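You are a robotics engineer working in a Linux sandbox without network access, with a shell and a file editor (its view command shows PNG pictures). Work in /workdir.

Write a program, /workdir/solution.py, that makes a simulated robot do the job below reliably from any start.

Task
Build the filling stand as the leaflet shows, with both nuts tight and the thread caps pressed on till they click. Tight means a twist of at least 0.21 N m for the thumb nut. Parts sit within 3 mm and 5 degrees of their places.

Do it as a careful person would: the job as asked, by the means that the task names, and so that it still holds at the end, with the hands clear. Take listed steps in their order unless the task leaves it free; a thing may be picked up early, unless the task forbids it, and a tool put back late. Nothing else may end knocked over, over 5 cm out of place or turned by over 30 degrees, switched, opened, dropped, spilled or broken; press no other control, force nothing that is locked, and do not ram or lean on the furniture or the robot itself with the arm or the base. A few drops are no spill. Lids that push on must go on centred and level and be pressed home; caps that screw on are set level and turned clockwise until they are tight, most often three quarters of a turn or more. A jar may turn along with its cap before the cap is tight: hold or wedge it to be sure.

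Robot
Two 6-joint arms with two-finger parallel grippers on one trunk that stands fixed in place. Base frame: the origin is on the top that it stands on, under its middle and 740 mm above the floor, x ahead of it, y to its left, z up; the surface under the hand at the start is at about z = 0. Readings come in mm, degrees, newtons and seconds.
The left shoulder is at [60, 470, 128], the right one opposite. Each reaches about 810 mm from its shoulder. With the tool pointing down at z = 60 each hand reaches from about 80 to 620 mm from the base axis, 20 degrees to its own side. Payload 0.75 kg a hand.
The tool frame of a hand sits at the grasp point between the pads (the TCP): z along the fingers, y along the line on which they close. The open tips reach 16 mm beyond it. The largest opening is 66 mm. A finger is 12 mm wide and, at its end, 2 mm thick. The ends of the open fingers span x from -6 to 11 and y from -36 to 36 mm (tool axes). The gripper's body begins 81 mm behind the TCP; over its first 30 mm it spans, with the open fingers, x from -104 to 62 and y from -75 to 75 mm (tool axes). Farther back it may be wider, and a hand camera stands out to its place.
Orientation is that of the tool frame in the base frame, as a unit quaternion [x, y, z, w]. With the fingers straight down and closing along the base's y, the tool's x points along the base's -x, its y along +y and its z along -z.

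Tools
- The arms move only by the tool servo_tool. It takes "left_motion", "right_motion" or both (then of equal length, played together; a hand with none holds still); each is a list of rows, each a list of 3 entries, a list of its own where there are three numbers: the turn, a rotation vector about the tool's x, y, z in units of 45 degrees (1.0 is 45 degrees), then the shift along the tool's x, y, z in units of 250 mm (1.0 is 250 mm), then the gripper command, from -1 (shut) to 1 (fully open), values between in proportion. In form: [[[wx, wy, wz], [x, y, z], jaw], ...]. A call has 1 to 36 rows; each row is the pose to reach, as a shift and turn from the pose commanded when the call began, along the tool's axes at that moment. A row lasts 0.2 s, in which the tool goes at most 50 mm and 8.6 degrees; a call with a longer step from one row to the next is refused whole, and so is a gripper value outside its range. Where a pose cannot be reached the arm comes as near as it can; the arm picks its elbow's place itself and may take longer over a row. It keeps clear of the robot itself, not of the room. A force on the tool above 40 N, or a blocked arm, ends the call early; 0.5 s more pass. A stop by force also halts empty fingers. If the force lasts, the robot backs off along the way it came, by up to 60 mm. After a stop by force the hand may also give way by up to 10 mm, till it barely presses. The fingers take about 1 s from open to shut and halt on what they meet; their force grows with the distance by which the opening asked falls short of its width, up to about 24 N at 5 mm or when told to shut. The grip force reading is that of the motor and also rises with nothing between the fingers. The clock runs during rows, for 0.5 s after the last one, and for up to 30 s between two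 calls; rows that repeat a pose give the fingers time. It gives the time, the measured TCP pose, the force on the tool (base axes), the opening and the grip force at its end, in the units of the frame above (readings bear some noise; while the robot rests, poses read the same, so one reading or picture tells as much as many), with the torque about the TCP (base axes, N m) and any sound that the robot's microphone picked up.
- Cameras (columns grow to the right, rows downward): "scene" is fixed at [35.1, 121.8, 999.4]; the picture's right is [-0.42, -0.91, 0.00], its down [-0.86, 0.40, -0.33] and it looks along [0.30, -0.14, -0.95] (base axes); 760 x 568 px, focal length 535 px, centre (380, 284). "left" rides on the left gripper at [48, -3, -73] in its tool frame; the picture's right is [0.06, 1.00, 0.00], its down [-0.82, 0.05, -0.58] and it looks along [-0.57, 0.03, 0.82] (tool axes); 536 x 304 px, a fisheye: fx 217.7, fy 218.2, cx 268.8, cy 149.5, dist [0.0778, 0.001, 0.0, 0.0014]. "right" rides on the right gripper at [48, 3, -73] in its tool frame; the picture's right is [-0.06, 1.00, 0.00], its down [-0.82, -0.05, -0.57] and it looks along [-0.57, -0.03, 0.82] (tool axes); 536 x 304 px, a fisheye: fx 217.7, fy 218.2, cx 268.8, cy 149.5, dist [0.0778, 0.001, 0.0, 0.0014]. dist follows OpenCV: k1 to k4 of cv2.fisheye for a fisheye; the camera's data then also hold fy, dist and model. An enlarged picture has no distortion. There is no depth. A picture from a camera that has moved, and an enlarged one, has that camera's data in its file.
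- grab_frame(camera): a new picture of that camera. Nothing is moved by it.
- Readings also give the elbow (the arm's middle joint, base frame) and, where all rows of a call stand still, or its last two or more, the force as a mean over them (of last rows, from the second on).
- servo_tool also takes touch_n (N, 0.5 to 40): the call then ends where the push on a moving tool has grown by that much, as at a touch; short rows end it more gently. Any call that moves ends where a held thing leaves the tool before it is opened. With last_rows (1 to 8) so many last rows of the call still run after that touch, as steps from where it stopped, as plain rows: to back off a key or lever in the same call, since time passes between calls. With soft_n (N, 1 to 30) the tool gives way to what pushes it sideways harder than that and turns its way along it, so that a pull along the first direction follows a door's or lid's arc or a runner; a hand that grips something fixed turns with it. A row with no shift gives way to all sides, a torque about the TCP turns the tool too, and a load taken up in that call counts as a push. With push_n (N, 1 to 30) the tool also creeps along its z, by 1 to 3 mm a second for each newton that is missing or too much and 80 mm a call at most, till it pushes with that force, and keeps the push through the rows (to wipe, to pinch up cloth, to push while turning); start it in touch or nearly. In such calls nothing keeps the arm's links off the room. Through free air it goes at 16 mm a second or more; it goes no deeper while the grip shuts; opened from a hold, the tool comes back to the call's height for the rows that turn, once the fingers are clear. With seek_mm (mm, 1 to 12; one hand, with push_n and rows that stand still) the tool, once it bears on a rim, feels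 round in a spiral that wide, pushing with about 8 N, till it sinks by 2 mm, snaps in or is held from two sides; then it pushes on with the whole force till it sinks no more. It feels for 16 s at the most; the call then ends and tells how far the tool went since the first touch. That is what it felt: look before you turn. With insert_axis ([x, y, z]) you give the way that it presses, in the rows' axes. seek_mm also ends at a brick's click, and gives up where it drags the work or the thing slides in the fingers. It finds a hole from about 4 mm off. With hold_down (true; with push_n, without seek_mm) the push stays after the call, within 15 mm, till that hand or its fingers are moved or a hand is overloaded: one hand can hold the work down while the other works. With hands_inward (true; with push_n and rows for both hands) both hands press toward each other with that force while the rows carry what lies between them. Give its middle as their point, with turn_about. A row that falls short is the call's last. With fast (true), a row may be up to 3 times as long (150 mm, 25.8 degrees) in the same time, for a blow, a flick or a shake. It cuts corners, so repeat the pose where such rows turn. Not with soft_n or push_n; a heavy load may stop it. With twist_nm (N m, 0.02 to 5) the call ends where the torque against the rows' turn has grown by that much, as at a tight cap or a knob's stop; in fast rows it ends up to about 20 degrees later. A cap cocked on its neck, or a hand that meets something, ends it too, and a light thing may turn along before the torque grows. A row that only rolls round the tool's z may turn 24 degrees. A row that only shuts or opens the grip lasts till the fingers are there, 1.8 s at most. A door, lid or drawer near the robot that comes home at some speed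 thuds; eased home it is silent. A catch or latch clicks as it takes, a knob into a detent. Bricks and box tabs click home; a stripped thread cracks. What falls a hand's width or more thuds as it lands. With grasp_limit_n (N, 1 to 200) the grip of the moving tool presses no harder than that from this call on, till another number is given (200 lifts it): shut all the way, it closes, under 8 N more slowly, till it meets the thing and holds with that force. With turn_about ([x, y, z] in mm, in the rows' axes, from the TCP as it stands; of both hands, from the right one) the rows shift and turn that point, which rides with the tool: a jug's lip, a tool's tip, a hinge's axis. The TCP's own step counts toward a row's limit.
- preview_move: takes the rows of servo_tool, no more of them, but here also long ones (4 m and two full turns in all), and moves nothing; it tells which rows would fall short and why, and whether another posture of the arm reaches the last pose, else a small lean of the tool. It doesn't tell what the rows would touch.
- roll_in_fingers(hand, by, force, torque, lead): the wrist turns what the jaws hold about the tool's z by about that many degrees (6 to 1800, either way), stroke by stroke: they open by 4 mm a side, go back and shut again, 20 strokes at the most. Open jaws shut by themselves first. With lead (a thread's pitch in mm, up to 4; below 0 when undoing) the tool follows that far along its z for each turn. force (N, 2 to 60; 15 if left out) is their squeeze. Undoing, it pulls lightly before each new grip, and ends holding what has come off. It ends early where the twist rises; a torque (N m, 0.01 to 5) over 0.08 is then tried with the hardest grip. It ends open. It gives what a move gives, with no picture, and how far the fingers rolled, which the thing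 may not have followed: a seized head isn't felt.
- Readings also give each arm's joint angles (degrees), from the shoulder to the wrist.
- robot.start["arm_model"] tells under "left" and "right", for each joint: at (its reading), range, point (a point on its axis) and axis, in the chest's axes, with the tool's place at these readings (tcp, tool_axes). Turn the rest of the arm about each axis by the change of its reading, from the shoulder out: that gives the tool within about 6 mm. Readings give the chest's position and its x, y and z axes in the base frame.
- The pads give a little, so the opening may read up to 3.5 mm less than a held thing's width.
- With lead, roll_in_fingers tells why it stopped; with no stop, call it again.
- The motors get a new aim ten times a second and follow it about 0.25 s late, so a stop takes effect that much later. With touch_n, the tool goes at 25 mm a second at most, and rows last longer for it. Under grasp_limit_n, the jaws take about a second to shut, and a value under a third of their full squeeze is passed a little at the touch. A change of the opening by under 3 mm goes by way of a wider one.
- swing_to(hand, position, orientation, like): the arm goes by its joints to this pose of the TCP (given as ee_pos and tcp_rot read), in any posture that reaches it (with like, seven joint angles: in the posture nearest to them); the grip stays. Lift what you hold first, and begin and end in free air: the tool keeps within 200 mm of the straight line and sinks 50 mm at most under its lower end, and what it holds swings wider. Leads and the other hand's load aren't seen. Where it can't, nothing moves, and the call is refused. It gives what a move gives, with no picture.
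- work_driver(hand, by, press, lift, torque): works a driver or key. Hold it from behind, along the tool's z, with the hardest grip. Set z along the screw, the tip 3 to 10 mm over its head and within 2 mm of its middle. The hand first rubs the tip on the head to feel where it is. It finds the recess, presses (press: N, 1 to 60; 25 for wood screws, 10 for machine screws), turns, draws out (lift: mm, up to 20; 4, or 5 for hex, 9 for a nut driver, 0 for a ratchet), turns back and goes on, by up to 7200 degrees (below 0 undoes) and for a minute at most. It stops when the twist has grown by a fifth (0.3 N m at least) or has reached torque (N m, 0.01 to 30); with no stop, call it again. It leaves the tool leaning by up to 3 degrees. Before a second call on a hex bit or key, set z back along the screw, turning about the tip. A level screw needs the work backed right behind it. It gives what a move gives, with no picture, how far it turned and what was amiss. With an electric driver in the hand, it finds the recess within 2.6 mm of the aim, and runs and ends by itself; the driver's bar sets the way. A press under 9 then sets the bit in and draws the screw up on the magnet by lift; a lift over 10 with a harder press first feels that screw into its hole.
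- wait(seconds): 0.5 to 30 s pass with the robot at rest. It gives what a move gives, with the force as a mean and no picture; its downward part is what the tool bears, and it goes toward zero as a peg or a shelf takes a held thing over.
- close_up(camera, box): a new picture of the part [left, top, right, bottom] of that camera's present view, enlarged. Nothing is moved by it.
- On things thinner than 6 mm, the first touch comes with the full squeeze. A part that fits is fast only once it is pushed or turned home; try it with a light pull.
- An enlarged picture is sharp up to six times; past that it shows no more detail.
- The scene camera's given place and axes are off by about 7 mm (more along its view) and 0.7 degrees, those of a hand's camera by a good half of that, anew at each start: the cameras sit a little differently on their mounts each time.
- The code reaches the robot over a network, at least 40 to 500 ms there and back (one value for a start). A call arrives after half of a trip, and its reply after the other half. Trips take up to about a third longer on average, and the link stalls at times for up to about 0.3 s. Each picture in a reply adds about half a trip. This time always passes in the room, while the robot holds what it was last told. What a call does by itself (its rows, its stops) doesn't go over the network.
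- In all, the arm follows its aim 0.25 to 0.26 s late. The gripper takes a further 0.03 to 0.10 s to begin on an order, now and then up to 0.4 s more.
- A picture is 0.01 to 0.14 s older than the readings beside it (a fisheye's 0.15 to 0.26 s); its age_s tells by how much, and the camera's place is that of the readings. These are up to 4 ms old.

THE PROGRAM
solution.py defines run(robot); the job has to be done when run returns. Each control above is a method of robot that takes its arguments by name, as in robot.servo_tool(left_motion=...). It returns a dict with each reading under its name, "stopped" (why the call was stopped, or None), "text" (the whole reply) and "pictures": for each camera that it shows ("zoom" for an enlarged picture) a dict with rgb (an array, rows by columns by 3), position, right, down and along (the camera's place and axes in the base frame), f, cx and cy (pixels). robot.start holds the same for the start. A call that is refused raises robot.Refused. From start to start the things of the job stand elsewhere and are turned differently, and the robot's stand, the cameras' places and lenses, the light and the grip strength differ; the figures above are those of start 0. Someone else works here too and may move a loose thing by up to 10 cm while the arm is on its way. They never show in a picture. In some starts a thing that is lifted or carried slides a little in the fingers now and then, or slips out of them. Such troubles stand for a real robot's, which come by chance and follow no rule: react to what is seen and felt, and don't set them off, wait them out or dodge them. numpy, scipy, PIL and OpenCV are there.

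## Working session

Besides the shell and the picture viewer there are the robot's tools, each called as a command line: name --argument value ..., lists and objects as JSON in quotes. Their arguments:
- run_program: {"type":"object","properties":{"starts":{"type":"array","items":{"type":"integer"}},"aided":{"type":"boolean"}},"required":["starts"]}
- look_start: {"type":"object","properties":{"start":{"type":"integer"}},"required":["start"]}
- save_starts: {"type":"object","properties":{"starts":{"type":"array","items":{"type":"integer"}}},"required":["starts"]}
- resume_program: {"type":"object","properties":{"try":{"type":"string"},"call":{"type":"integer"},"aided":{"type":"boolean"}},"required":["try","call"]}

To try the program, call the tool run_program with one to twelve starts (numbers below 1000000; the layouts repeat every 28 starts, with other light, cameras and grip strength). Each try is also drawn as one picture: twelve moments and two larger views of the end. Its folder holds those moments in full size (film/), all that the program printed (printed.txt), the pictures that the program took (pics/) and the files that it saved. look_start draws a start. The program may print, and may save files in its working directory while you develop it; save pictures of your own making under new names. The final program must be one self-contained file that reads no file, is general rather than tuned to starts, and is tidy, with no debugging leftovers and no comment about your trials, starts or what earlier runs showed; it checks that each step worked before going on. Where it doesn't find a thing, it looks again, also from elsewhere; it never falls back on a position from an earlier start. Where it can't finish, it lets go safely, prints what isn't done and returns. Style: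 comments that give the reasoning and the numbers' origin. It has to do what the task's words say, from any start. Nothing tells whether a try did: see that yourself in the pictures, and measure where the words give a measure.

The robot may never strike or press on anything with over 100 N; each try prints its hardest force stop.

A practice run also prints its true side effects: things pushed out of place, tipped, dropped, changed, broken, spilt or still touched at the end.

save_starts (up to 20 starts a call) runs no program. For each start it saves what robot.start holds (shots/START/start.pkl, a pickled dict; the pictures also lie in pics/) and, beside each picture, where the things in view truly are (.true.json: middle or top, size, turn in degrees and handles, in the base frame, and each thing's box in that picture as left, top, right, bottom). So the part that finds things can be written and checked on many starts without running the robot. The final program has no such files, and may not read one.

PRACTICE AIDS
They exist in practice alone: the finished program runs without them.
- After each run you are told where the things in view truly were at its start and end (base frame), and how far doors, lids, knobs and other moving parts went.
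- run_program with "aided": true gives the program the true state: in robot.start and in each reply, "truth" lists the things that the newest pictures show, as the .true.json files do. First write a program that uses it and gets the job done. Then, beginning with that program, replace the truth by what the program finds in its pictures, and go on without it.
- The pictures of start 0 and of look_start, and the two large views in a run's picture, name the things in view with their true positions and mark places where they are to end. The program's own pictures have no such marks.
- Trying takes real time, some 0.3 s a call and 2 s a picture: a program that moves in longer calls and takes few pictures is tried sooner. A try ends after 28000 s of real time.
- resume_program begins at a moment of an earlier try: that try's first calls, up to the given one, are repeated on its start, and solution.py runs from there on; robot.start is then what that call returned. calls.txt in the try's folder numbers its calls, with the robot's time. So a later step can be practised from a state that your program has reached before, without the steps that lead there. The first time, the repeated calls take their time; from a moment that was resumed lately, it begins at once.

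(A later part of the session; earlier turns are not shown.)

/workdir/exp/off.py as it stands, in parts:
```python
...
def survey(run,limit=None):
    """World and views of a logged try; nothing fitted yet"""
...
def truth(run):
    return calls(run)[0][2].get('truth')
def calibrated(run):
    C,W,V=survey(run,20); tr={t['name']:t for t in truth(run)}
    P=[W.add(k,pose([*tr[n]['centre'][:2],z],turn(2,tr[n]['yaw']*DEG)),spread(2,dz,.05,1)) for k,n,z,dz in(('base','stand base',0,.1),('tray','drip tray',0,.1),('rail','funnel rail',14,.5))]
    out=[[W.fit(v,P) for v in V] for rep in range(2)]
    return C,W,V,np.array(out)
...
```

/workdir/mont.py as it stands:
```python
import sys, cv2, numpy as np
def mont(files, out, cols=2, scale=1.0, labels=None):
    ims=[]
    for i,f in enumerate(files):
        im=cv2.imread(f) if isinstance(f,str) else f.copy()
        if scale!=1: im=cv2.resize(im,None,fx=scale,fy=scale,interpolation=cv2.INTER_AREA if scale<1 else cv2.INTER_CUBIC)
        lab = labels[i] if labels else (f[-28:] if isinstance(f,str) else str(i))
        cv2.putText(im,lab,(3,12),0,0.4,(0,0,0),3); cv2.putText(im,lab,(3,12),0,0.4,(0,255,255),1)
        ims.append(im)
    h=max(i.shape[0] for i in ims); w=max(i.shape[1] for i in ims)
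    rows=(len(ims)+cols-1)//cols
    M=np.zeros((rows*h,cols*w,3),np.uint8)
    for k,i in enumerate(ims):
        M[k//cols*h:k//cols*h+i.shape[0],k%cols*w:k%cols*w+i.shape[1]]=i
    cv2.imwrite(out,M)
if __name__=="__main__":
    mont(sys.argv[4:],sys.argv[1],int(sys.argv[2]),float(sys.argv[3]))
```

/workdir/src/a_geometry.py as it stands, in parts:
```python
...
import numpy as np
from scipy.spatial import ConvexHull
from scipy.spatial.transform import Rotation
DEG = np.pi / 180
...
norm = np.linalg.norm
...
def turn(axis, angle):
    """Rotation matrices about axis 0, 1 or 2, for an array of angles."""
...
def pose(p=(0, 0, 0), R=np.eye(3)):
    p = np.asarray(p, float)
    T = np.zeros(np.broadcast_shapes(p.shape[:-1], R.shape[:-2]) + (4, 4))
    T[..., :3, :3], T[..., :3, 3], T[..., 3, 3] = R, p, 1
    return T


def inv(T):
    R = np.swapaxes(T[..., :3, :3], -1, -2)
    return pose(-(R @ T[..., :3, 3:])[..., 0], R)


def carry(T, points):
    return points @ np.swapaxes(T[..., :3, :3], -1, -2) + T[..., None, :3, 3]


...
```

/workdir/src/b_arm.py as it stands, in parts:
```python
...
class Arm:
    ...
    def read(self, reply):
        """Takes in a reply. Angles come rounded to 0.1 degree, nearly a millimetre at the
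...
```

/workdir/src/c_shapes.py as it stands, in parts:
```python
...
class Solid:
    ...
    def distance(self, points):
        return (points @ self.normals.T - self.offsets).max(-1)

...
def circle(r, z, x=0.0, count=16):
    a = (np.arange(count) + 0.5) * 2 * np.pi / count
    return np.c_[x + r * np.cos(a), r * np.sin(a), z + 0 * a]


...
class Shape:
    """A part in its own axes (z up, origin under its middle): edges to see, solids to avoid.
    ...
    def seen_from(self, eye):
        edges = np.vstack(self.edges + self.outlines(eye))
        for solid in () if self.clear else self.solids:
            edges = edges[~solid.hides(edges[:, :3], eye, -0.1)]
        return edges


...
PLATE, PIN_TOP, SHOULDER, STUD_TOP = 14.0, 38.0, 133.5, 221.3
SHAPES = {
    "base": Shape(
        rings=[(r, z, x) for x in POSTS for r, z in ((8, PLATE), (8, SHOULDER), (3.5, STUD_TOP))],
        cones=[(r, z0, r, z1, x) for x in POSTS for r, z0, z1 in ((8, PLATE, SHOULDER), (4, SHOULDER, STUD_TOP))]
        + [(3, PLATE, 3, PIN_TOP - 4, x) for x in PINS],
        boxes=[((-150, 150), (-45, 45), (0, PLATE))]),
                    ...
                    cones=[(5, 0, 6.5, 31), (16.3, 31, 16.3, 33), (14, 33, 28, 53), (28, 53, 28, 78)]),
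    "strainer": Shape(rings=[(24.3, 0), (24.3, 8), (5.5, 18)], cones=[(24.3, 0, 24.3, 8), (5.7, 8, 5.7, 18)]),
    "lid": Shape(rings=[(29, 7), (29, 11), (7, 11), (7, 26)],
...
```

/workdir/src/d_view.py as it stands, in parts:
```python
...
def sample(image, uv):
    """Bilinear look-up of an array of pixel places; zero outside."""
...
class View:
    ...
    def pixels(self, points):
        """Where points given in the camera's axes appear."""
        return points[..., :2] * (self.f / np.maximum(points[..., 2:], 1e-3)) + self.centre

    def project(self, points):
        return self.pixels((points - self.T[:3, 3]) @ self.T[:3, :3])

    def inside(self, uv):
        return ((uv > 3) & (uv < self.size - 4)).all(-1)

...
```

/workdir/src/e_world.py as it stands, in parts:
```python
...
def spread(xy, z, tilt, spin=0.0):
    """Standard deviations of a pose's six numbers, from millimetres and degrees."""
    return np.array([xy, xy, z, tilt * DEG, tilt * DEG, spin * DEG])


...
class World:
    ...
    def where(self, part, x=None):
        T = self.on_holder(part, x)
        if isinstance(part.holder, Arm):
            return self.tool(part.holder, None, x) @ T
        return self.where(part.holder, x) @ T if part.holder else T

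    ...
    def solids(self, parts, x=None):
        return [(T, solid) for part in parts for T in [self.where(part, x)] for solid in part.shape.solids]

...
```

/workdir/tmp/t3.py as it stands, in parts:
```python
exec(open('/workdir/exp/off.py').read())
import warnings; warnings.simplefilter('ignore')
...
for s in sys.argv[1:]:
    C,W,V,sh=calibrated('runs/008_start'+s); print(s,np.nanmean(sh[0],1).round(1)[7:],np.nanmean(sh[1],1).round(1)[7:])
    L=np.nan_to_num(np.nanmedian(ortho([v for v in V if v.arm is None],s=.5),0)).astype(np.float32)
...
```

View /workdir/tmp/a.png

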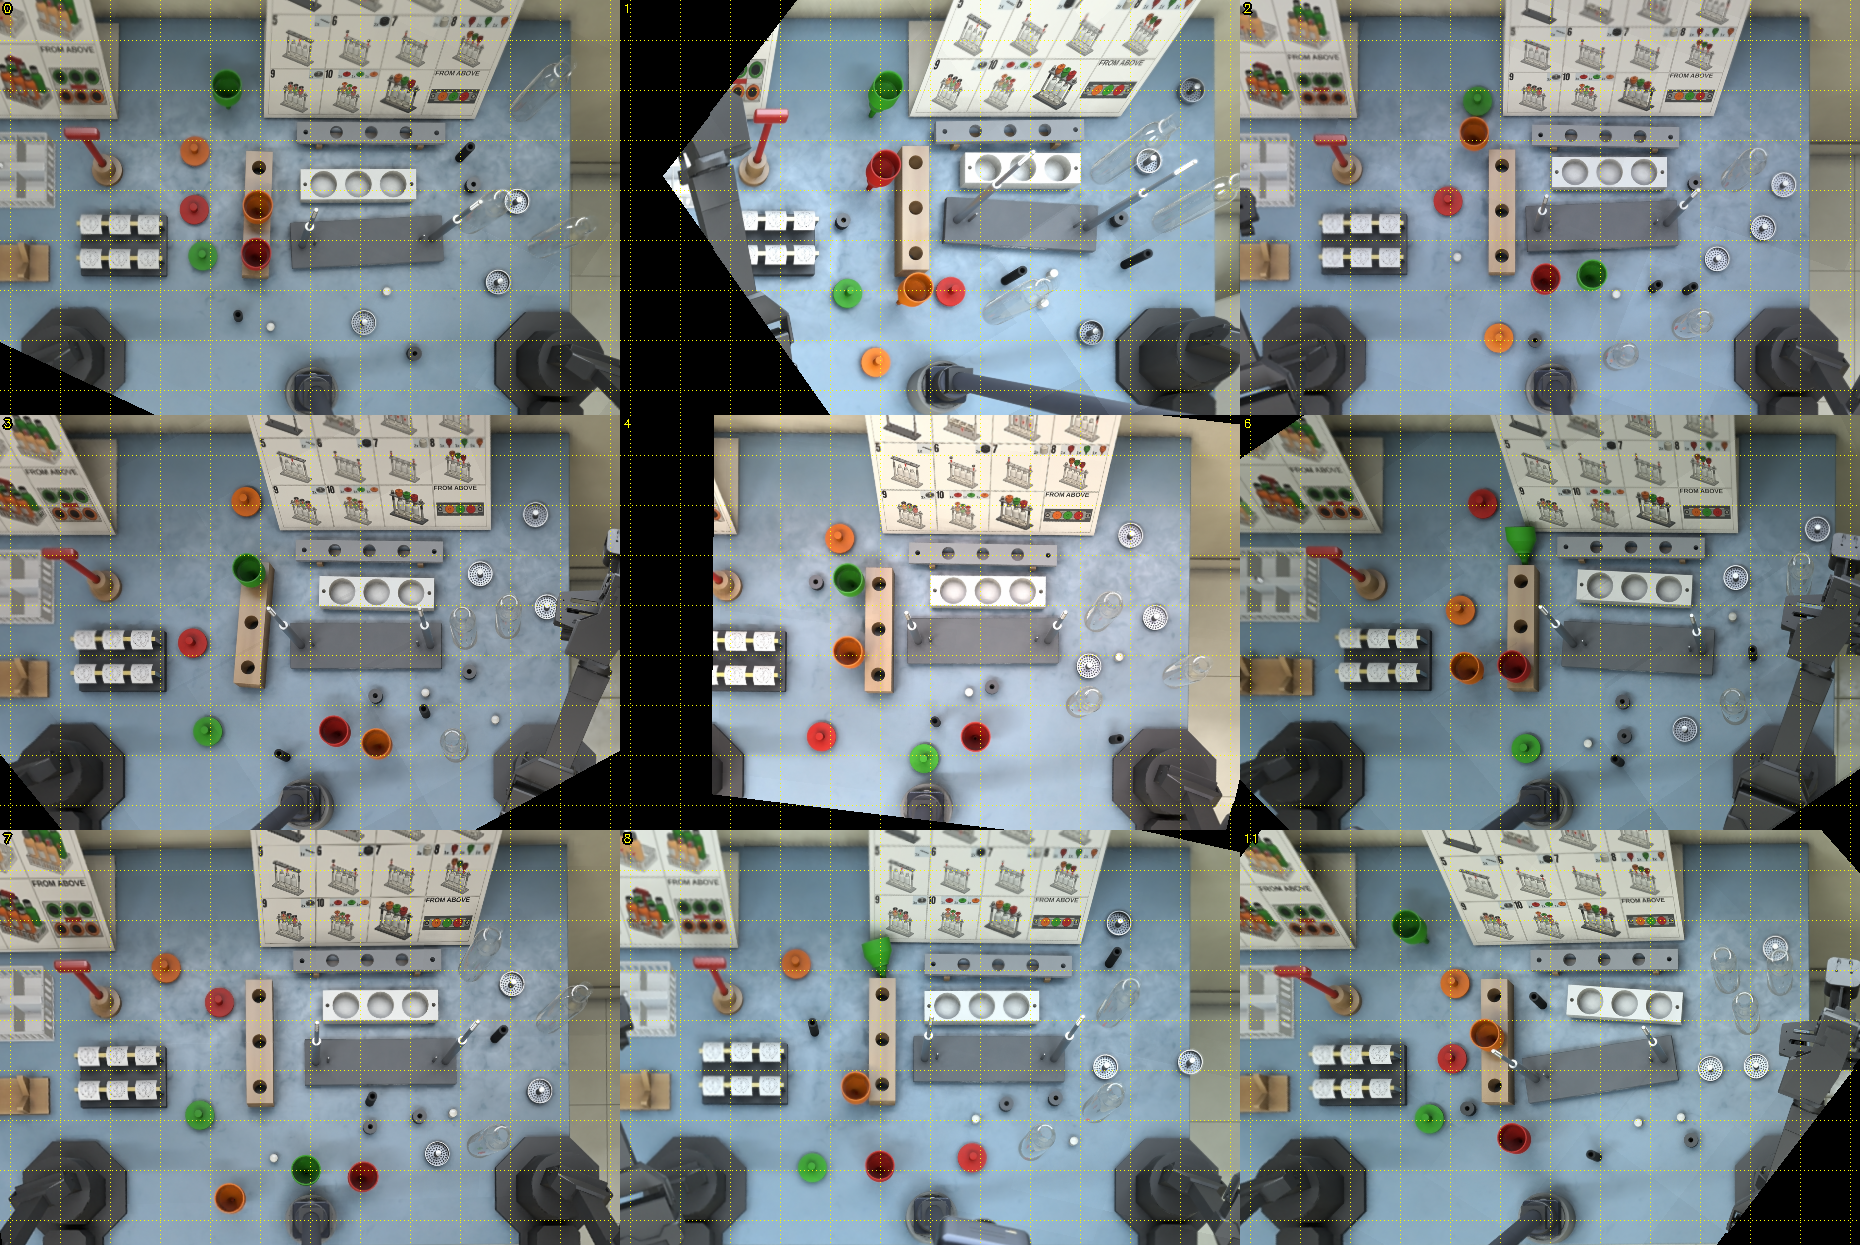

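```bash
cd /workdir; export OMP_NUM_THREADS=1 OPENBLAS_NUM_THREADS=1; cat > src/f_find.py <<'E'


# ------------------------------------------------------------------------------------- finding

def grid(*ranges):
    return np.stack(np.meshgrid(*[np.arange(*r) for r in ranges], indexing="ij"), -1).reshape(-1, len(ranges))


def blocked(world, view, parts, grown):
    """The pixels that arms and these parts cover."""
    mask = np.zeros(view.size[::-1], np.uint8)
    for T, solid in view.screens + world.solids(parts):
        points = carry(inv(view.T) @ T, solid.points)
        points = points[points[:, 2] > 5]
        if len(points) > 2:
            cv2.fillConvexPoly(mask, cv2.convexHull(np.clip(view.pixels(points), -9999, 9999).astype(np.int32)), 1)
    return cv2.dilate(mask, np.ones((2 * grown + 1,) * 2, np.uint8)) > 0


def edge_evidence(views, shape, poses, slack, samples=48):
    """For each pose, how well the shape's edges show there, as a mean over the views that see
    it (about 1 at best), with `slack` mm of blur. Hopeless poses are dropped along the way."""
    total, count, alive = np.zeros(len(poses)), np.zeros(len(poses)), np.arange(len(poses))
    upright = poses[0, 2, 2] > 0.7
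    for view in views:
        T = poses[alive]
        eyes = carry(inv(T), view.T[None, :3, 3])[:, 0]
        if shape.boxes:
            eye = eyes.mean(0)
        else:                                   # a round part looks the same from all sides
            eye = np.array([400.0, 0, 700 if upright else 80])
            T = T @ pose(R=turn(2, np.arctan2(eyes[:, 1], eyes[:, 0])))
        edges = shape.seen_from(eye)
        edges = edges[np.linspace(0, len(edges) - 1, min(samples, len(edges))).astype(int)].astype(np.float32)
        T = (inv(view.T) @ T).astype(np.float32)
        near = (T[:, 2, 3] > 20) & (abs(view.pixels(T[:, :3, 3]) - view.size / 2) < 0.7 * view.size).all(1)
        if not near.any():
            continue
        T, which = T[near], alive[near]
        blur = max(0.8, slack * view.f / np.median(T[:, 2, 3]))
        field = np.dstack([cv2.GaussianBlur(view.field * view.free[..., None], (0, 0), blur) * np.hypot(1, 0.8 * blur), view.free])
        for part in np.array_split(np.arange(len(T)), 1 + len(T) // 4000):
            points, ahead = carry(T[part], edges[:, :3]), edges[:, 3:] @ np.swapaxes(T[part, :3, :3], 1, 2)
            u, v = (ahead[..., k] * points[..., 2] - points[..., k] * ahead[..., 2] for k in (0, 1))
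            found = sample(field.astype(np.float32, copy=False), view.pixels(points))
            total[which[part]] += ((found[..., 0] * (v * v - u * u) - 2 * found[..., 1] * u * v) / (u * u + v * v + 1e-9)).mean(1)
            count[which[part]] += found[..., 2].mean(1)
        alive = alive[(count[alive] < 1.5) | (total[alive] > (0.22 - 0.2 / count[alive].clip(1)) * count[alive])]
    return total / (count + 0.7)


def peaks(poses, merit, apart, count):
    """Indices of the best poses that lie this far apart."""
    merit, found = merit.copy(), []
    while len(found) < count and merit.max() > 0:
        found.append(merit.argmax())
        merit[norm(poses[:, :2, 3] - poses[found[-1], :2, 3], axis=1) < apart] = 0
    return found
E
cat > tmp/t4.py <<'E'
exec(open('/workdir/exp/off.py').read())
run='runs/008_start'+sys.argv[1]
C,W,V,sh=calibrated(run)
for v in V: v.free=(~blocked(W,v,[],2)).astype(np.float32)
best=[]
for H in (280,297,315):
  for Wd in (400,420):
    S=Shape(boxes=[((-Wd/2,Wd/2),(0,1),(0,H))]); g=grid((535,570,4),(-150,-90,5),(-93,-86,1.5),(8,36,2))
    T=pose(np.c_[g[:,:2],0*g[:,0]],turn(2,g[:,2]*DEG)@turn(0,-g[:,3]*DEG)); m=edge_evidence(V[:8]+V[10:13],S,T,2,80); print(H,Wd,g[m.argmax()],m.max().round(2))
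for v in V: v.free=(~blocked(W,v,W.parts,2)).astype(np.float32)
tr=truth(run)
for kind in('bottle','funnel','lid','strainer','spacer','nut','cap'):
    t0=time.time(); g=grid((20,700,3.),(-560,330,3.)); T=pose(np.c_[g,0*g[:,0]]); m=edge_evidence(V[1:],SHAPES[kind],T,1.5)
    out=[]
    for i in peaks(T,m,30,6):
        t=min(tr,key=lambda t:norm(np.array(t['centre'][:2])-g[i])); d=norm(np.array(t['centre'][:2])-g[i])
        out.append('%.2f %s'%(m[i],t['name'][-6:] if d<6 else g[i].astype(int)))
    print(kind,'%.0fs'%(time.time()-t0),' | '.join(out))
E
python3 tmp/t4.py 3 > tmp/o1 & python3 tmp/t4.py 7; wait; cat tmp/o1
```

```text
280 400 [ 547. -115.  -90.   34.] 0.67
280 420 [ 547. -110.  -90.   30.] 0.79
297 400 [ 547.  -115.   -88.5   22. ] 0.71
297 420 [ 547. -110.  -90.   30.] 0.8
315 400 [ 547. -110.  -90.   28.] 0.72
315 420 [ 547. -110.  -90.   30.] 0.84
bottle 3s 0.62 bottle | 0.54 [ 398 -473] | 0.51 [ 500 -317] | 0.45 rainer | 0.44 [287 -77] | 0.42 [ 284 -146]
funnel 4s 1.08 funnel | 0.99 funnel | 0.99 funnel | 0.44 [392 -98] | 0.43 [ 392 -131] | 0.39 [ 287 -128]
lid 4s 1.02 [209 220] | 1.01 el lid | 1.01 el lid | 0.73 [506  -8] | 0.72 [ 509 -224] | 0.70 rainer
strainer 4s 0.92 rainer | 0.85 rainer | 0.74 [ 470 -398] | 0.73 [ 287 -272] | 0.70 [ 407 -230] | 0.69 [506 -11]
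spacer 3s 0.86 spacer | 0.81 spacer | 0.61 [494 -11] | 0.55 [ 494 -212] | 0.51 [272 -65] | 0.50 [272 -35]
nut 3s 0.77 [ 206 -215] | 0.74 [ 185 -116] | 0.69 [497 -11] | 0.68 [ 401 -239] | 0.64 [ 278 -275] | 0.63 [275  -2]
cap 3s 0.99 [ 212 -281] | 0.76 [125  73] | 0.72 el lid | 0.70 [494 -11] | 0.69 [ 272 -278] | 0.66 [ 494 -212]
280 400 [ 551. -150.  -90.   26.] 0.71
280 420 [ 547. -150.  -90.   28.] 0.91
297 400 [ 551.  -150.   -91.5   22. ] 0.76
297 420 [ 551. -150.  -90.   30.] 0.96
315 400 [ 551. -150.  -90.   28.] 0.79
315 420 [ 551. -150.  -90.   28.] 1.0
bottle 3s 0.65 bottle | 0.60 bottle | 0.57 bottle | 0.47 [287 -68] | 0.43 [287 -98] | 0.41 [287 -35]
funnel 3s 1.11 funnel | 1.09 funnel | 1.03 funnel | 0.45 [ 317 -245] | 0.44 [ 392 -122] | 0.42 [392 -92]
lid 4s 1.02 [146 202] | 1.01 el lid | 0.98 el lid | 0.75 [ 293 -242] | 0.73 [500 -26] | 0.73 [ 497 -230]
strainer 4s 0.80 rainer | 0.80 [ 287 -245] | 0.77 rainer | 0.76 rainer | 0.75 [497 -26] | 0.73 [ 497 -224]
spacer 3s 0.94 spacer | 0.83 spacer | 0.63 [485 -20] | 0.59 [ 482 -221] | 0.55 [ 311 -260] | 0.53 [275 -74]
nut 4s 0.83 [ 263 -317] | 0.82 [ 395 -239] | 0.80 [ 215 -131] | 0.74 [ 224 -230] | 0.71 [ 281 -254] | 0.70 [488 -23]
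cap 3s 0.98 [ 224 -230] | 0.95 [ 170 -368] | 0.77 [485 -20] | 0.72 [ 395 -245] | 0.71 [ 482 -221] | 0.69 [275 -62]
```

```bash
cd /workdir; export OMP_NUM_THREADS=1 OPENBLAS_NUM_THREADS=1; python3 - <<'E'
import re
s=open('src/f_find.py').read()
s=s.replace("""        field = np.dstack([cv2.GaussianBlur(view.field * view.free[..., None], (0, 0), blur) * np.hypot(1, 0.8 * blur), view.free])
""","""        free = view.free[..., None]
        field = np.dstack([cv2.GaussianBlur(view.field * free, (0, 0), blur) * free * np.float32(np.hypot(1, 0.8 * blur)), free])
""").replace("field.astype(np.float32, copy=False)","field")
s+='''

def look_of(views, shape, T):
    """The colour (Lab) of a round part at this pose, and of the table round it, as medians."""
    r0, z0, r1, z1 = max(shape.cones, key=lambda cone: cone[0] + cone[2])[:4]
    inner = carry(T, np.vstack([circle(0.7 * r1, z1), circle(0.5 * r1, (z0 + z1) / 2)]))
    outer = circle(max(shape.reach, shape.height / 3) + 14, 0, count=24) + T[:3, 3] * [1, 1, 0]
    found = []
    for view in views:
        uvs = [view.project(points) for points in (inner, outer)]
        uvs = [uv[view.inside(uv) & (sample(view.free, uv) > 0.5)] for uv in uvs]
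        if len(uvs[0]) > 20 and len(uvs[1]) > 5:
            own, ground = (np.median(sample(view.lab, uv), 0) for uv in uvs)
            found.append([own[0] / ground[0], *own[1:], *ground[1:]])
    return np.median(found, 0) if found else np.full(5, np.nan)
'''
open('src/f_find.py','w').write(s)
E
cat > tmp/t4.py <<'E'
exec(open('/workdir/exp/off.py').read())
for s in sys.argv[1:]:
  run='runs/008_start'+s
  C,W,V,sh=calibrated(run)
  for v in V: v.free=(~blocked(W,v,W.parts,2)).astype(np.float32)
  tr=truth(run); g=grid((20,700,3.),(-560,330,3.)); G=np.c_[g,0*g[:,0]+10]
  d=np.min([solid.distance(carry(inv(T),G)*[1,1,0]+[0,0,4]) for p in W.parts for T in [W.where(p)] for solid in p.shape.solids[:1]],0)
  for kind,n in(('bottle',3),('lid',3),('strainer',3),('spacer',2),('nut',2),('cap',2)):
    gg=g[d>SHAPES[kind].reach-4]; T=pose(np.c_[gg,0*gg[:,0]]); m=edge_evidence(V[1:],SHAPES[kind],T,1.5)
    out=[]
    for i in peaks(T,m,30,n+1):
        t=min(tr,key=lambda t:norm(np.array(t['centre'][:2])-gg[i])); e=norm(np.array(t['centre'][:2])-gg[i]); c=look_of(V[1:],SHAPES[kind],T[i])
        out.append('%.2f %s %.2f %.0f %.0f'%(m[i],t['name'][-3:] if e<9 else '?',*c[:3]))
    print(s,kind[:6],' | '.join(out),c[3:].round())
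E
python3 tmp/t4.py 1 3 15 > tmp/o1 & python3 tmp/t4.py 4 6 7; wait; cat tmp/o1
```

```text
4 bottle 0.57 tle 0.91 -2 -7 | 0.55 ? 0.94 -1 -7 | 0.55 ? 0.95 -1 3 | 0.39 ner 1.00 -0 -10 [ -2. -12.]
4 lid 0.97 lid 0.88 34 47 | 0.89 ? 0.89 -48 47 | 0.85 lid 0.67 56 36 | 0.67 ner 0.89 2 -6 [ -2. -12.]
4 strain 0.90 ner 1.16 2 -7 | 0.80 ? 1.10 1 -7 | 0.70 ? 1.00 2 -7 | 0.63 lid 0.69 56 36 [ -2. -13.]
4 spacer 0.74 cer 0.19 -0 -2 | 0.67 ? 0.28 0 -2 | 0.36 nel 0.36 22 23 [ 7. 18.]
4 nut 0.83 ? 0.62 1 -4 | 0.70 ? 0.82 2 -6 | 0.53 ? 0.88 -1 -5 [ -2. -14.]
4 cap 0.79 ? 1.33 -0 -1 | 0.75 ? 1.43 -1 -2 | 0.62 ? 0.21 -0 -2 [ -2. -12.]
6 bottle 0.51 tle 0.92 -3 -3 | 0.50 tle 0.94 -4 -5 | 0.41 ner 0.96 -4 -7 | 0.41 tle 1.07 -4 5 [-4. -9.]
6 lid 1.07 lid 0.87 29 42 | 1.00 ? 0.90 -44 41 | 0.97 lid 0.66 40 27 | 0.70 ner 0.80 -1 -5 [ -5. -11.]
6 strain 0.93 ner 1.19 0 -9 | 0.92 ner 0.85 -1 -5 | 0.80 ner 0.95 -0 -6 | 0.63 lid 0.67 39 26 [-4. -7.]
6 spacer 0.90 cer 0.21 -1 -1 | 0.88 cer 0.29 -1 -2 | 0.30 ? 0.67 11 9 [-2.  5.]
6 nut 0.80 ? 0.55 -1 -2 | 0.77 ? 0.55 -1 -1 | 0.58 ? 0.93 -3 1 [ -4. -10.]
6 cap 0.94 ? 1.31 -2 3 | 0.81 ? 1.37 -3 2 | 0.65 cer 0.20 -1 -1 [-4. -9.]
7 bottle 0.61 tle 0.90 -3 -5 | 0.52 tle 0.89 -2 0 | 0.50 tle 0.88 -3 -3 | 0.44 ner 0.98 -2 -8 [-4. -9.]
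7 lid 1.00 lid 0.83 29 39 | 1.00 ? 0.85 -42 39 | 1.00 lid 0.62 36 18 | 0.69 ner 0.74 -0 -4 [ -4. -10.]
7 strain 0.91 ner 0.95 -0 -4 | 0.83 ner 0.93 -1 -5 | 0.72 ner 1.18 -1 -5 | 0.63 ? 0.84 30 39 [ -2. -10.]
7 spacer 0.85 cer 0.25 -1 -1 | 0.79 cer 0.22 -1 -1 | 0.30 ? 0.95 -4 -10 [ -4. -11.]
7 nut 0.76 ? 0.61 -0 -2 | 0.73 ? 0.60 -0 -1 | 0.59 ? 0.83 -34 32 [-40.  35.]
7 cap 0.97 ? 1.37 -1 3 | 0.76 ? 1.40 -1 -0 | 0.70 lid 1.03 38 19 [37. 18.]
1 bottle 0.63 tle 0.97 -3 -5 | 0.61 tle 0.96 -4 -10 | 0.57 tle 0.95 -3 -5 | 0.42 ner 0.92 -4 -12 [ -4. -13.]
1 lid 1.05 lid 0.66 58 36 | 0.94 ? 0.88 -51 48 | 0.93 lid 0.91 33 59 | 0.68 ? 0.87 -1 -5 [ -4. -10.]
1 strain 0.96 ner 0.90 -0 -5 | 0.80 ner 1.20 -1 -6 | 0.79 ner 0.84 -1 -6 | 0.65 lid 0.94 34 59 [ -4. -14.]
1 spacer 0.96 cer 0.26 -1 -2 | 0.94 cer 0.31 -1 -2 | 0.28 ? 0.93 -3 -6 [ -4. -10.]
1 nut 0.73 ? 0.74 -2 -6 | 0.72 ? 0.78 -1 -4 | 0.55 ? 0.90 -2 -5 [ -4. -12.]
1 cap 0.81 ? 1.32 -1 0 | 0.76 ? 1.30 -1 -0 | 0.67 cer 0.20 -1 -2 [ -4. -12.]
3 bottle 0.63 tle 0.95 -3 -3 | 0.58 tle 0.93 -3 -5 | 0.56 tle 0.95 -2 -3 | 0.37 ? 0.93 -5 -10 [ -3. -10.]
3 lid 0.99 lid 0.64 49 30 | 0.98 ? 0.89 -47 46 | 0.96 lid 0.95 35 49 | 0.65 ner 0.94 -0 -3 [-4. -8.]
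3 strain 0.79 ner 1.23 -1 -5 | 0.76 ner 0.90 -0 -3 | 0.76 ner 1.22 -1 -4 | 0.66 ? 0.92 -47 47 [-5. -9.]
3 spacer 0.92 cer 0.31 -0 -1 | 0.82 cer 0.23 -0 -1 | 0.38 ? 1.06 -2 -2 [ -4. -10.]
3 nut 0.81 ? 0.62 -0 -1 | 0.79 ? 0.61 0 -1 | 0.72 ? 0.93 -1 1 [ -3. -10.]
3 cap 0.95 ? 1.32 -1 3 | 0.93 ? 1.35 -1 3 | 0.65 cer 0.25 -1 -1 [-3. -9.]
15 bottle 0.55 tle 0.93 -3 -6 | 0.54 tle 0.90 -2 -3 | 0.35 nel 0.52 27 29 | 0.35 ner 0.98 -2 -8 [-3. -8.]
15 lid 1.09 lid 0.87 33 43 | 1.08 lid 0.63 43 25 | 0.96 ? 0.88 -45 44 | 0.73 ner 1.10 0 -4 [-3. -9.]
15 strain 0.91 ner 1.19 0 -4 | 0.86 ner 1.10 0 -4 | 0.72 ner 1.08 0 -4 | 0.68 lid 0.94 33 43 [ -1. -10.]
15 spacer 0.89 cer 0.29 -0 -1 | 0.85 cer 0.27 0 -1 | 0.38 nel 0.15 19 7 [ 9. -0.]
15 nut 0.76 ? 0.60 0 -1 | 0.69 ? 0.63 0 -1 | 0.61 ? 0.92 -1 -0 [-3. -9.]
15 cap 0.98 ? 1.29 -0 4 | 0.94 ? 1.45 -0 4 | 0.72 lid 1.00 43 25 [44. 25.]
```

```bash
cd /workdir; export OMP_NUM_THREADS=1 OPENBLAS_NUM_THREADS=1; python3 - <<'E'
s=open('src/c_shapes.py').read()
s=s.replace('''SHAPES = {
''','''SHAPES = {
    "leaflet": Shape(boxes=[((-210, 210), (0, 3), (0, 320))]),
''')
open('src/c_shapes.py','w').write(s)
s=open('src/f_find.py').read()
s=s[:s.index('def look_of')]
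s+='''def looks(views, shape, T):
    """A round part's brightness against the table around it, its chroma and its hue."""
    r0, z0, r1, z1 = max(shape.cones, key=lambda cone: cone[0] + cone[2])[:4]
    inner = carry(T, np.vstack([circle(0.7 * r1, z1), circle(0.5 * r1, (z0 + z1) / 2)]))
    outer = circle(max(shape.reach, shape.height / 3) + 14, 0, count=24) + inner.mean(0) * [1, 1, 0]
    found = []
    for view in views:
        uvs = [view.project(points) for points in (inner, outer)]
        uvs = [uv[view.inside(uv) & (sample(view.free, uv) > 0.5)] for uv in uvs]
        if len(uvs[0]) > 20 and len(uvs[1]) > 5:
            own, ground = (np.median(sample(view.lab, uv), 0) for uv in uvs)
            found.append([own[0] / ground[0], *own[1:]])
    brightness, a, b = np.median(found, 0) if found else [np.nan] * 3
    return brightness, np.hypot(a, b), np.arctan2(b, a)


# The loose parts in the order in which they are looked for, the plainest first, so that their
# edges are out of the way for the faint ones. How many there are, their brightness against the
# table, whether they are coloured, and the least edge evidence, about 2/3 of what they show.
LOOSE = {"funnel": (3, (0.2, 1.3), True, 0.6), "lid": (3, (0.4, 1.4), True, 0.6),
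         "spacer": (2, (0, 0.48), False, 0.45), "strainer": (3, (0.6, 1.5), False, 0.52),
         "cap": (2, (1.1, 2.5), False, 0.5), "nut": (2, (0.33, 0.88), False, 0.5),
         "bottle": (3, (0.65, 1.35), False, 0.36)}
# A part that has fallen over: its axis' angle from upright, and the height of its origin.
LYING = {"funnel": (66.5 * DEG, 4.6), "bottle": (90 * DEG, 24.5), "spacer": (90 * DEG, 9.0)}
TABLE = (20, 720), (-570, 420)
# Parts stand level on the table, a funnel in its rack 2 mm higher; one that lies may rest on something.
STANDING, FALLEN = spread(2, 0.7, 0.3), spread(3, 2, 3)


def resting(kind, places):
    """Poses for rows of x, y (standing) or of x, y and heading (lying, with its middle at x, y)."""
    spots = np.c_[places[:, :2], np.zeros(len(places))]
    if places.shape[1] == 2:
        return pose(spots)
    angle, height = LYING[kind]
    R = turn(2, places[:, 2]) @ turn(1, angle)
    return pose(spots - R[..., 2] * [1, 1, 0] * SHAPES[kind].height / 2 + height * Z, R)


def mask_known(world, views, but=()):
    """Marks in each view what is still free to show an unknown part."""
    for view in views:
        view.free = np.float32(~blocked(world, view, [p for p in world.parts if not p.shape.clear and p not in but], 2))


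def find_loose(world, views, kind, count, region=TABLE, but=()):
    """Up to `count` poses and hues of parts of this kind that the world doesn't hold yet."""
    shape, (_, (dark, bright), coloured, least) = SHAPES[kind], LOOSE[kind]
    mask_known(world, views, but)
    taken = world.solids([p for p in world.parts if p not in but and not isinstance(p.holder, Arm)])
    found = []
    for steps in [(4.0, 4.0)] + [(7.0, 7.0, 15 * DEG)] * (kind in LYING):
        if len(found) >= count:
            break
        places = grid(*[(*span, step) for span, step in zip((*region, (0, 2 * np.pi)), steps)])
        merit = edge_evidence(views, shape, resting(kind, places), steps[0] / 2, 32)
        candidates = []
        for i in peaks(places, merit, 20, 3 * count + 6):
            near = places[i] + grid(*[(-step, 1.1 * step, step / 3) for step in steps])
            fine = edge_evidence(views, shape, resting(kind, near), 1.5)
            candidates.append((fine.max(), resting(kind, near)[fine.argmax()]))
        for merit, T in sorted(candidates, key=lambda c: -c[0]):
            brightness, chroma, hue = looks(views, shape, T)
            core = carry(T, shape.skin * [0.7, 0.7, 1])
            if (len(found) < count and merit > least and dark < brightness < bright and (chroma > 20) == coloured
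                    and all(solid.distance(carry(inv(S), core)).min() > -1 for S, solid in taken)):
                found.append((T, hue))
                taken += [(T, solid) for solid in shape.solids]
    return found


def find_flat(world, views, kind):
    """The pose of the base, tray, rail or leaflet, or None. All lie across in front of the robot."""
    height, leans = {"rail": (14, (0, 1, 1)), "leaflet": (0, (21 * DEG, 38 * DEG, 4 * DEG))}.get(kind, (0, (0, 1, 1)))
    xs = (480, 700) if kind == "leaflet" else (180, 620)
    steps = 6.0, 10.0, 3 * DEG, leans[2]
    poses = lambda g: pose(np.c_[g[:, :2], np.full(len(g), height)], turn(2, g[:, 2]) @ turn(0, -g[:, 3]))
    mask_known(world, views)
    places = grid((*xs, steps[0]), (-320, 100, steps[1]), (-114 * DEG, -65 * DEG, steps[2]), leans)
    best, best_merit = None, 0.3
    for i in peaks(places, edge_evidence(views, SHAPES[kind], poses(places), 4, 70), 25, 8):
        near = places[i] + grid(*[(-step, 1.1 * step, step / 4) for step in steps[:3]], (0, 1, 1))
        merit = edge_evidence(views, SHAPES[kind], poses(near), 1.5, 200)
        if merit.max() > best_merit:
            best, best_merit = poses(near)[merit.argmax()], merit.max()
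    return best


def colours_on_leaflet(world, views, leaflet):
    """The hues of the three discs in the panel "from above" (bottom right), from left to right."""
    mask_known(world, views, [leaflet])
    sheet = np.stack(np.meshgrid(np.arange(105.0, 210), [0.0], np.arange(10.0, 85), indexing="ij"), -1)[:, 0]
    for view in views:
        uv = view.project(carry(world.where(leaflet), sheet))
        ab = sample(view.lab, uv)[..., 1:]
        vivid = cv2.morphologyEx(np.uint8(norm(ab, axis=2) > 22), cv2.MORPH_OPEN, np.ones((3, 3), np.uint8)) > 0
        across = np.flatnonzero(vivid.any(1))
        if (sample(view.free, uv) > 0.5).mean() > 0.95 and len(across) > 40:
            thirds = [np.median(ab[rows][vivid[rows]], 0) for rows in np.array_split(across, 3)]
            return [np.arctan2(b, a) for a, b in thirds]
    return None


def map_clutter(world, views, cell=10.0):
    """Other things on the table, as a function that tells the distance to them. A cell of space
    is empty if any picture shows the table behind it, and filled if several show neither table
    nor a known part there. That errs on the large side."""
    corner = np.array([0.0, -600, 15])
    counts = 76, 116, 15
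    cells = corner + cell * grid(*[(0, n, 1) for n in counts])
    table = np.c_[grid((*TABLE[0], 20), (*TABLE[1], 20)), np.zeros(35 * 50)]
    strange, bare = np.zeros(len(cells)), np.zeros(len(cells))
    for view in views:
        known = blocked(world, view, world.parts, 4)
        uv = view.project(table)
        uv = uv[view.inside(uv) & (sample(np.float32(known), uv) < 0.5)]
        if len(uv) < 40:
            continue
        tint = view.lab[..., 1:] / (view.lab[..., :1] + 16)      # the same in light and shadow
        ground, light = np.median(sample(tint, uv), 0), np.median(sample(view.lab, uv)[:, 0])
        plain = (norm(tint - ground, axis=2) < 0.055) & (abs(view.lab[..., 0] / light - 1) < 0.45)
        uv = view.project(cells)
        seen = sample(np.float32(np.dstack([plain & ~known, ~plain & ~known])), uv) * view.inside(uv)[:, None]
        bare, strange = bare + (seen[:, 0] > 0.9), strange + (seen[:, 1] > 0.5)
    filled = ((strange >= 3) & (bare <= 0.15 * strange)).reshape(counts)
    distances = cell * (ndimage.distance_transform_edt(~filled) - 0.5)

    def distance(points):
        index = np.moveaxis((points - corner) / cell, -1, 0)
        above = np.maximum(index[2] - counts[2] + 1, 0) * cell
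        return np.hypot(ndimage.map_coordinates(distances, index, order=1, mode="nearest").clip(0), above)
    return distance
'''
s=s.replace('''def peaks(poses, merit, apart, count):
    """Indices of the best poses that lie this far apart."""''','''def peaks(places, merit, apart, count):
    """Indices of the best places that lie this far apart."""''').replace("norm(poses[:, :2, 3] - poses[found[-1], :2, 3], axis=1)","norm(places[:, :2] - places[found[-1], :2], axis=1)")
open('src/f_find.py','w').write(s)
s=open('src/a_geometry.py').read().replace("from scipy.spatial import ConvexHull","from scipy import ndimage\nfrom scipy.spatial import ConvexHull"); open('src/a_geometry.py','w').write(s)
E
cat > tmp/t5.py <<'E'
exec(open('/workdir/exp/off.py').read())
for s in sys.argv[1:]:
  run='runs/008_start'+s; t0=time.time(); T_=[]
  C,W,V=survey(run,20); tr=truth(run)
  for kind in('base','tray','rail'):
    T=find_flat(W,V[:1],kind); W.add(kind,T,spread(10,.5 if kind=='rail' else .1,.05,2))
  T_.append(time.time()-t0)
  for rep in range(2):
    for v in V: W.fit(v,W.parts[:3])
  T_.append(time.time()-t0)
  L=W.add('leaflet',find_flat(W,V[:1]+V[7:10],'leaflet'),spread(3,1,2,1)); T_.append(time.time()-t0)
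  for kind in LOOSE:
    for T,hue in find_loose(W,V[1:],kind,LOOSE[kind][0]):
        p=W.add(kind,T,STANDING if T[2,2]>.9 else FALLEN); p.hue=hue
  T_.append(time.time()-t0)
  sh=np.array([W.fit(v,W.parts) for v in V]); T_.append(time.time()-t0)
  hues=colours_on_leaflet(W,V[1:],L); cl=map_clutter(W,V); T_.append(time.time()-t0)
  out=[]
  for p,x in zip(W.parts,sh.T):
    c=carry(W.where(p),np.array([[0,0,p.shape.height/2]]))[0]; t=min(tr,key=lambda t:norm(np.array(t['centre'][:2])-c[:2])); e=norm(np.array(t['centre'][:2])-c[:2])
    out.append('%s%s %.2f %s%s'%(p.kind[:3],'~' if W.where(p)[2,2]<.8 else '',np.nanmedian(x),'%.0f'%e if e<15 else '?','/%.0f'%(p.hue/DEG) if p.kind in('lid','funnel') else ''))
  print(s,len(W.parts),np.round(T_),np.array(hues or 0)/DEG,W.where(L)[:3,3].round(),(np.arccos(W.where(L)[2,2])/DEG).round(),'\n  ',' '.join(out))
  for v in V: v.field=v.free=None
  g=grid((760,0,-4),(560,-600,-4)); h=np.zeros(len(g))
  for z in range(15,160,10): h[cl(np.c_[g,0*h+z])<1]=z
  cv2.imwrite(f'tmp/cl{s}.png',cv2.applyColorMap((h*1.6).astype(np.uint8).reshape(190,290),cv2.COLORMAP_JET))
  pickle.dump((W.x,W.P,[(p.kind,p.T,getattr(p,'hue',0)) for p in W.parts]),open(f'tmp/w{s}.pkl','wb'))
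E
python3 tmp/t5.py 0 1 2 3 11 15 > tmp/o1 2>&1 & python3 tmp/t5.py 4 6 7 8 12 18; wait; cat tmp/o1
```

```text
4 21 [ 6. 11. 18. 53. 58. 60.] [ 51.53 135.56  32.49] [ 542. -121.    6.] 30.0 
   bas 0.70 7 tra 0.77 7 rai 0.78 8 lea 1.00 ? fun 0.89 6/136 fun 0.85 6/52 fun 0.46 6/32 lid 0.77 7/54 lid 0.80 ?/136 lid 0.54 5/32 spa 0.88 6 spa 0.20 3 str 0.58 7 str 0.60 8 str 0.71 8 cap 0.38 ? nut 0.76 ? nut 0.33 ? bot 0.43 7 bot 0.35 7 bot 0.33 5
6 21 [ 4.  8. 14. 69. 76. 77.] [ 54.08 136.68  31.55] [ 544. -168.    3.] 29.0 
   bas 0.55 5 tra 0.84 4 rai 0.80 4 lea 0.73 ? fun 0.78 2/51 fun 0.78 2/28 lid 0.81 3/55 lid 0.71 ?/137 lid 0.67 4/34 spa 0.91 4 spa 0.91 3 str 0.83 3 str 0.72 5 str 0.70 5 cap 0.52 ? cap 0.63 ? nut 0.90 ? nut 0.79 ? bot 0.54 3 bot 0.47 5 bot 0.50 4
7 22 [ 5.  9. 15. 50. 57. 59.] [ 52.36 136.34  32.31] [ 547. -106.    5.] 30.0 
   bas 0.81 6 tra 0.88 7 rai 0.86 9 lea 0.98 ? fun 0.85 2/139 fun 0.76 3/27 fun 0.78 3/47 lid 0.88 8/26 lid 0.84 ?/137 lid 0.85 10/54 spa 0.96 5 spa 0.97 8 str 0.76 5 str 0.79 8 str 0.69 9 cap 0.53 ? cap 0.53 ? nut 0.92 ? nut 0.83 ? bot 0.56 6 bot 0.55 9 bot 0.58 10
8 22 [ 4. 10. 16. 78. 86. 87.] [ 54.04 137.69  31.07] [553. -90.   5.] 30.0 
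   bas 0.77 2 tra 0.83 2 rai 0.83 2 lea 1.00 ? fun 0.76 4/30 fun 0.80 3/53 fun~ 0.26 ?/135 lid 0.80 1/32 lid 0.81 4/56 lid 0.92 ?/137 spa 0.94 4 spa 0.87 2 str 0.78 1 str 0.76 0 str 0.77 2 cap 0.67 ? cap 0.61 ? nut 0.50 ? nut 0.70 ? bot 0.53 2 bot 0.52 1 bot 0.60 1
12 22 [ 5. 10. 17. 60. 69. 70.] [ 51.64 135.77  32.52] [ 536. -112.    5.] 29.0 
   bas 0.76 9 tra 0.85 10 rai 0.78 10 lea 0.99 ? fun 0.78 10/48 fun 0.72 9/137 fun 0.70 9/27 lid 0.91 10/28 lid 0.87 ?/136 lid 0.77 10/52 spa 0.96 10 spa 0.94 9 str 0.86 10 str 0.76 10 str 0.65 10 cap 0.61 ? cap 0.58 ? nut 0.72 ? nut 0.57 ? bot 0.55 9 bot 0.52 9 bot 0.53 9
18 22 [ 5. 10. 17. 62. 69. 70.] [ 53.05 136.97  31.35] [ 549. -118.    1.] 30.0 
   bas 0.72 1 tra 0.84 1 rai 0.79 1 lea 0.85 ? fun 0.74 1/49 fun 0.90 1/137 fun 0.76 2/33 lid 0.73 ?/137 lid 0.96 1/55 lid 0.96 1/31 spa 0.93 2 spa 0.89 1 str 0.59 2 str 0.83 1 str 0.82 1 cap 0.59 ? cap 0.70 ? nut 0.43 ? nut 0.30 ? bot 0.53 1 bot 0.51 2 bot 0.55 1
0 21 [ 6. 11. 19. 56. 63. 64.] [ 52.71 136.44  31.77] [ 541. -117.    3.] 29.0 
   bas 0.77 6 tra 0.86 6 rai 0.83 6 lea 0.98 ? fun 0.84 5/30 fun 0.80 4/51 fun 0.74 5/136 lid 0.95 4/29 lid 0.96 ?/138 lid 0.89 5/53 spa 0.95 8 spa 0.92 5 str 0.86 7 str 0.86 5 str 0.65 8 cap 0.65 ? cap 0.70 ? nut 0.33 ? bot 0.57 8 bot 0.53 8 bot 0.54 8
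1 22 [ 4.  8. 14. 53. 59. 60.] [ 53.85 137.23  30.99] [ 547. -170.   -2.] 30.0 
   bas 0.74 2 tra 0.86 3 rai 0.80 3 lea 0.82 ? fun 0.77 2/32 fun 0.78 2/51 fun 0.73 3/136 lid 0.77 3/32 lid 0.89 ?/137 lid 0.77 2/61 spa 0.96 3 spa 0.95 3 str 0.62 3 str 0.80 4 str 0.84 4 cap 0.62 ? cap 0.67 ? nut 0.60 ? nut 0.36 ? bot 0.52 2 bot 0.52 4 bot 0.41 1
2 22 [ 5.  9. 16. 54. 61. 62.] [ 52.14 136.92  30.72] [ 546. -112.    4.] 30.0 
   bas 0.69 3 tra 0.83 3 rai 0.81 3 lea 1.00 ? fun 0.86 2/137 fun 0.77 2/29 fun 0.72 3/54 lid 0.95 3/24 lid 0.85 2/58 lid 0.80 ?/137 spa 0.94 2 spa 0.95 2 str 0.78 3 str 0.81 2 str 0.66 3 cap 0.64 ? cap 0.67 ? nut 0.90 ? nut 0.64 ? bot 0.59 2 bot 0.51 2 bot 0.54 3
3 22 [ 4.  9. 14. 55. 63. 65.] [ 52.01 136.19  31.85] [ 548. -147.    3.] 25.0 
   bas 0.74 6 tra 0.85 6 rai 0.79 6 lea 0.89 ? fun 0.77 6/32 fun 0.77 6/51 fun 0.70 6/135 lid 0.69 ?/135 lid 0.69 6/55 lid 0.89 6/31 spa 0.92 6 spa 0.93 6 str 0.71 5 str 0.61 5 str 0.74 5 cap 0.57 ? cap 0.55 ? nut 0.75 ? nut 0.83 ? bot 0.54 4 bot 0.54 5 bot 0.48 5
11 20 [ 4.  9. 15. 57. 63. 65.] [ 54.03 137.19  31.32] [563. -55.  -0.] 25.0 
   bas 0.75 9 tra 0.90 10 rai 0.83 10 lea 0.43 ? fun 0.76 8/30 fun 0.81 8/53 fun 0.79 8/136 lid 0.94 6/31 lid 0.78 8/55 lid 0.88 ?/137 spa 0.96 9 spa 0.97 9 str 0.81 11 str 0.83 12 cap 0.74 ? cap 0.70 ? nut 0.79 ? bot 0.57 12 bot 0.58 12 bot 0.47 12
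15 21 [ 4.  8. 16. 83. 90. 92.] [ 51.77 136.08  31.71] [ 552. -107.   -0.] 25.0 
   bas 0.69 5 tra 0.81 6 rai 0.78 8 lea 0.57 ? fun 0.76 3/47 fun 0.78 4/31 lid 0.90 5/30 lid 0.77 6/53 lid 0.78 ?/136 spa 0.95 6 spa 0.95 6 str 0.79 9 str 0.68 9 str 0.62 10 cap 0.68 ? cap 0.56 ? nut 0.72 ? nut 0.77 ? bot 0.52 5 bot 0.50 9 bot 0.09 ?
```

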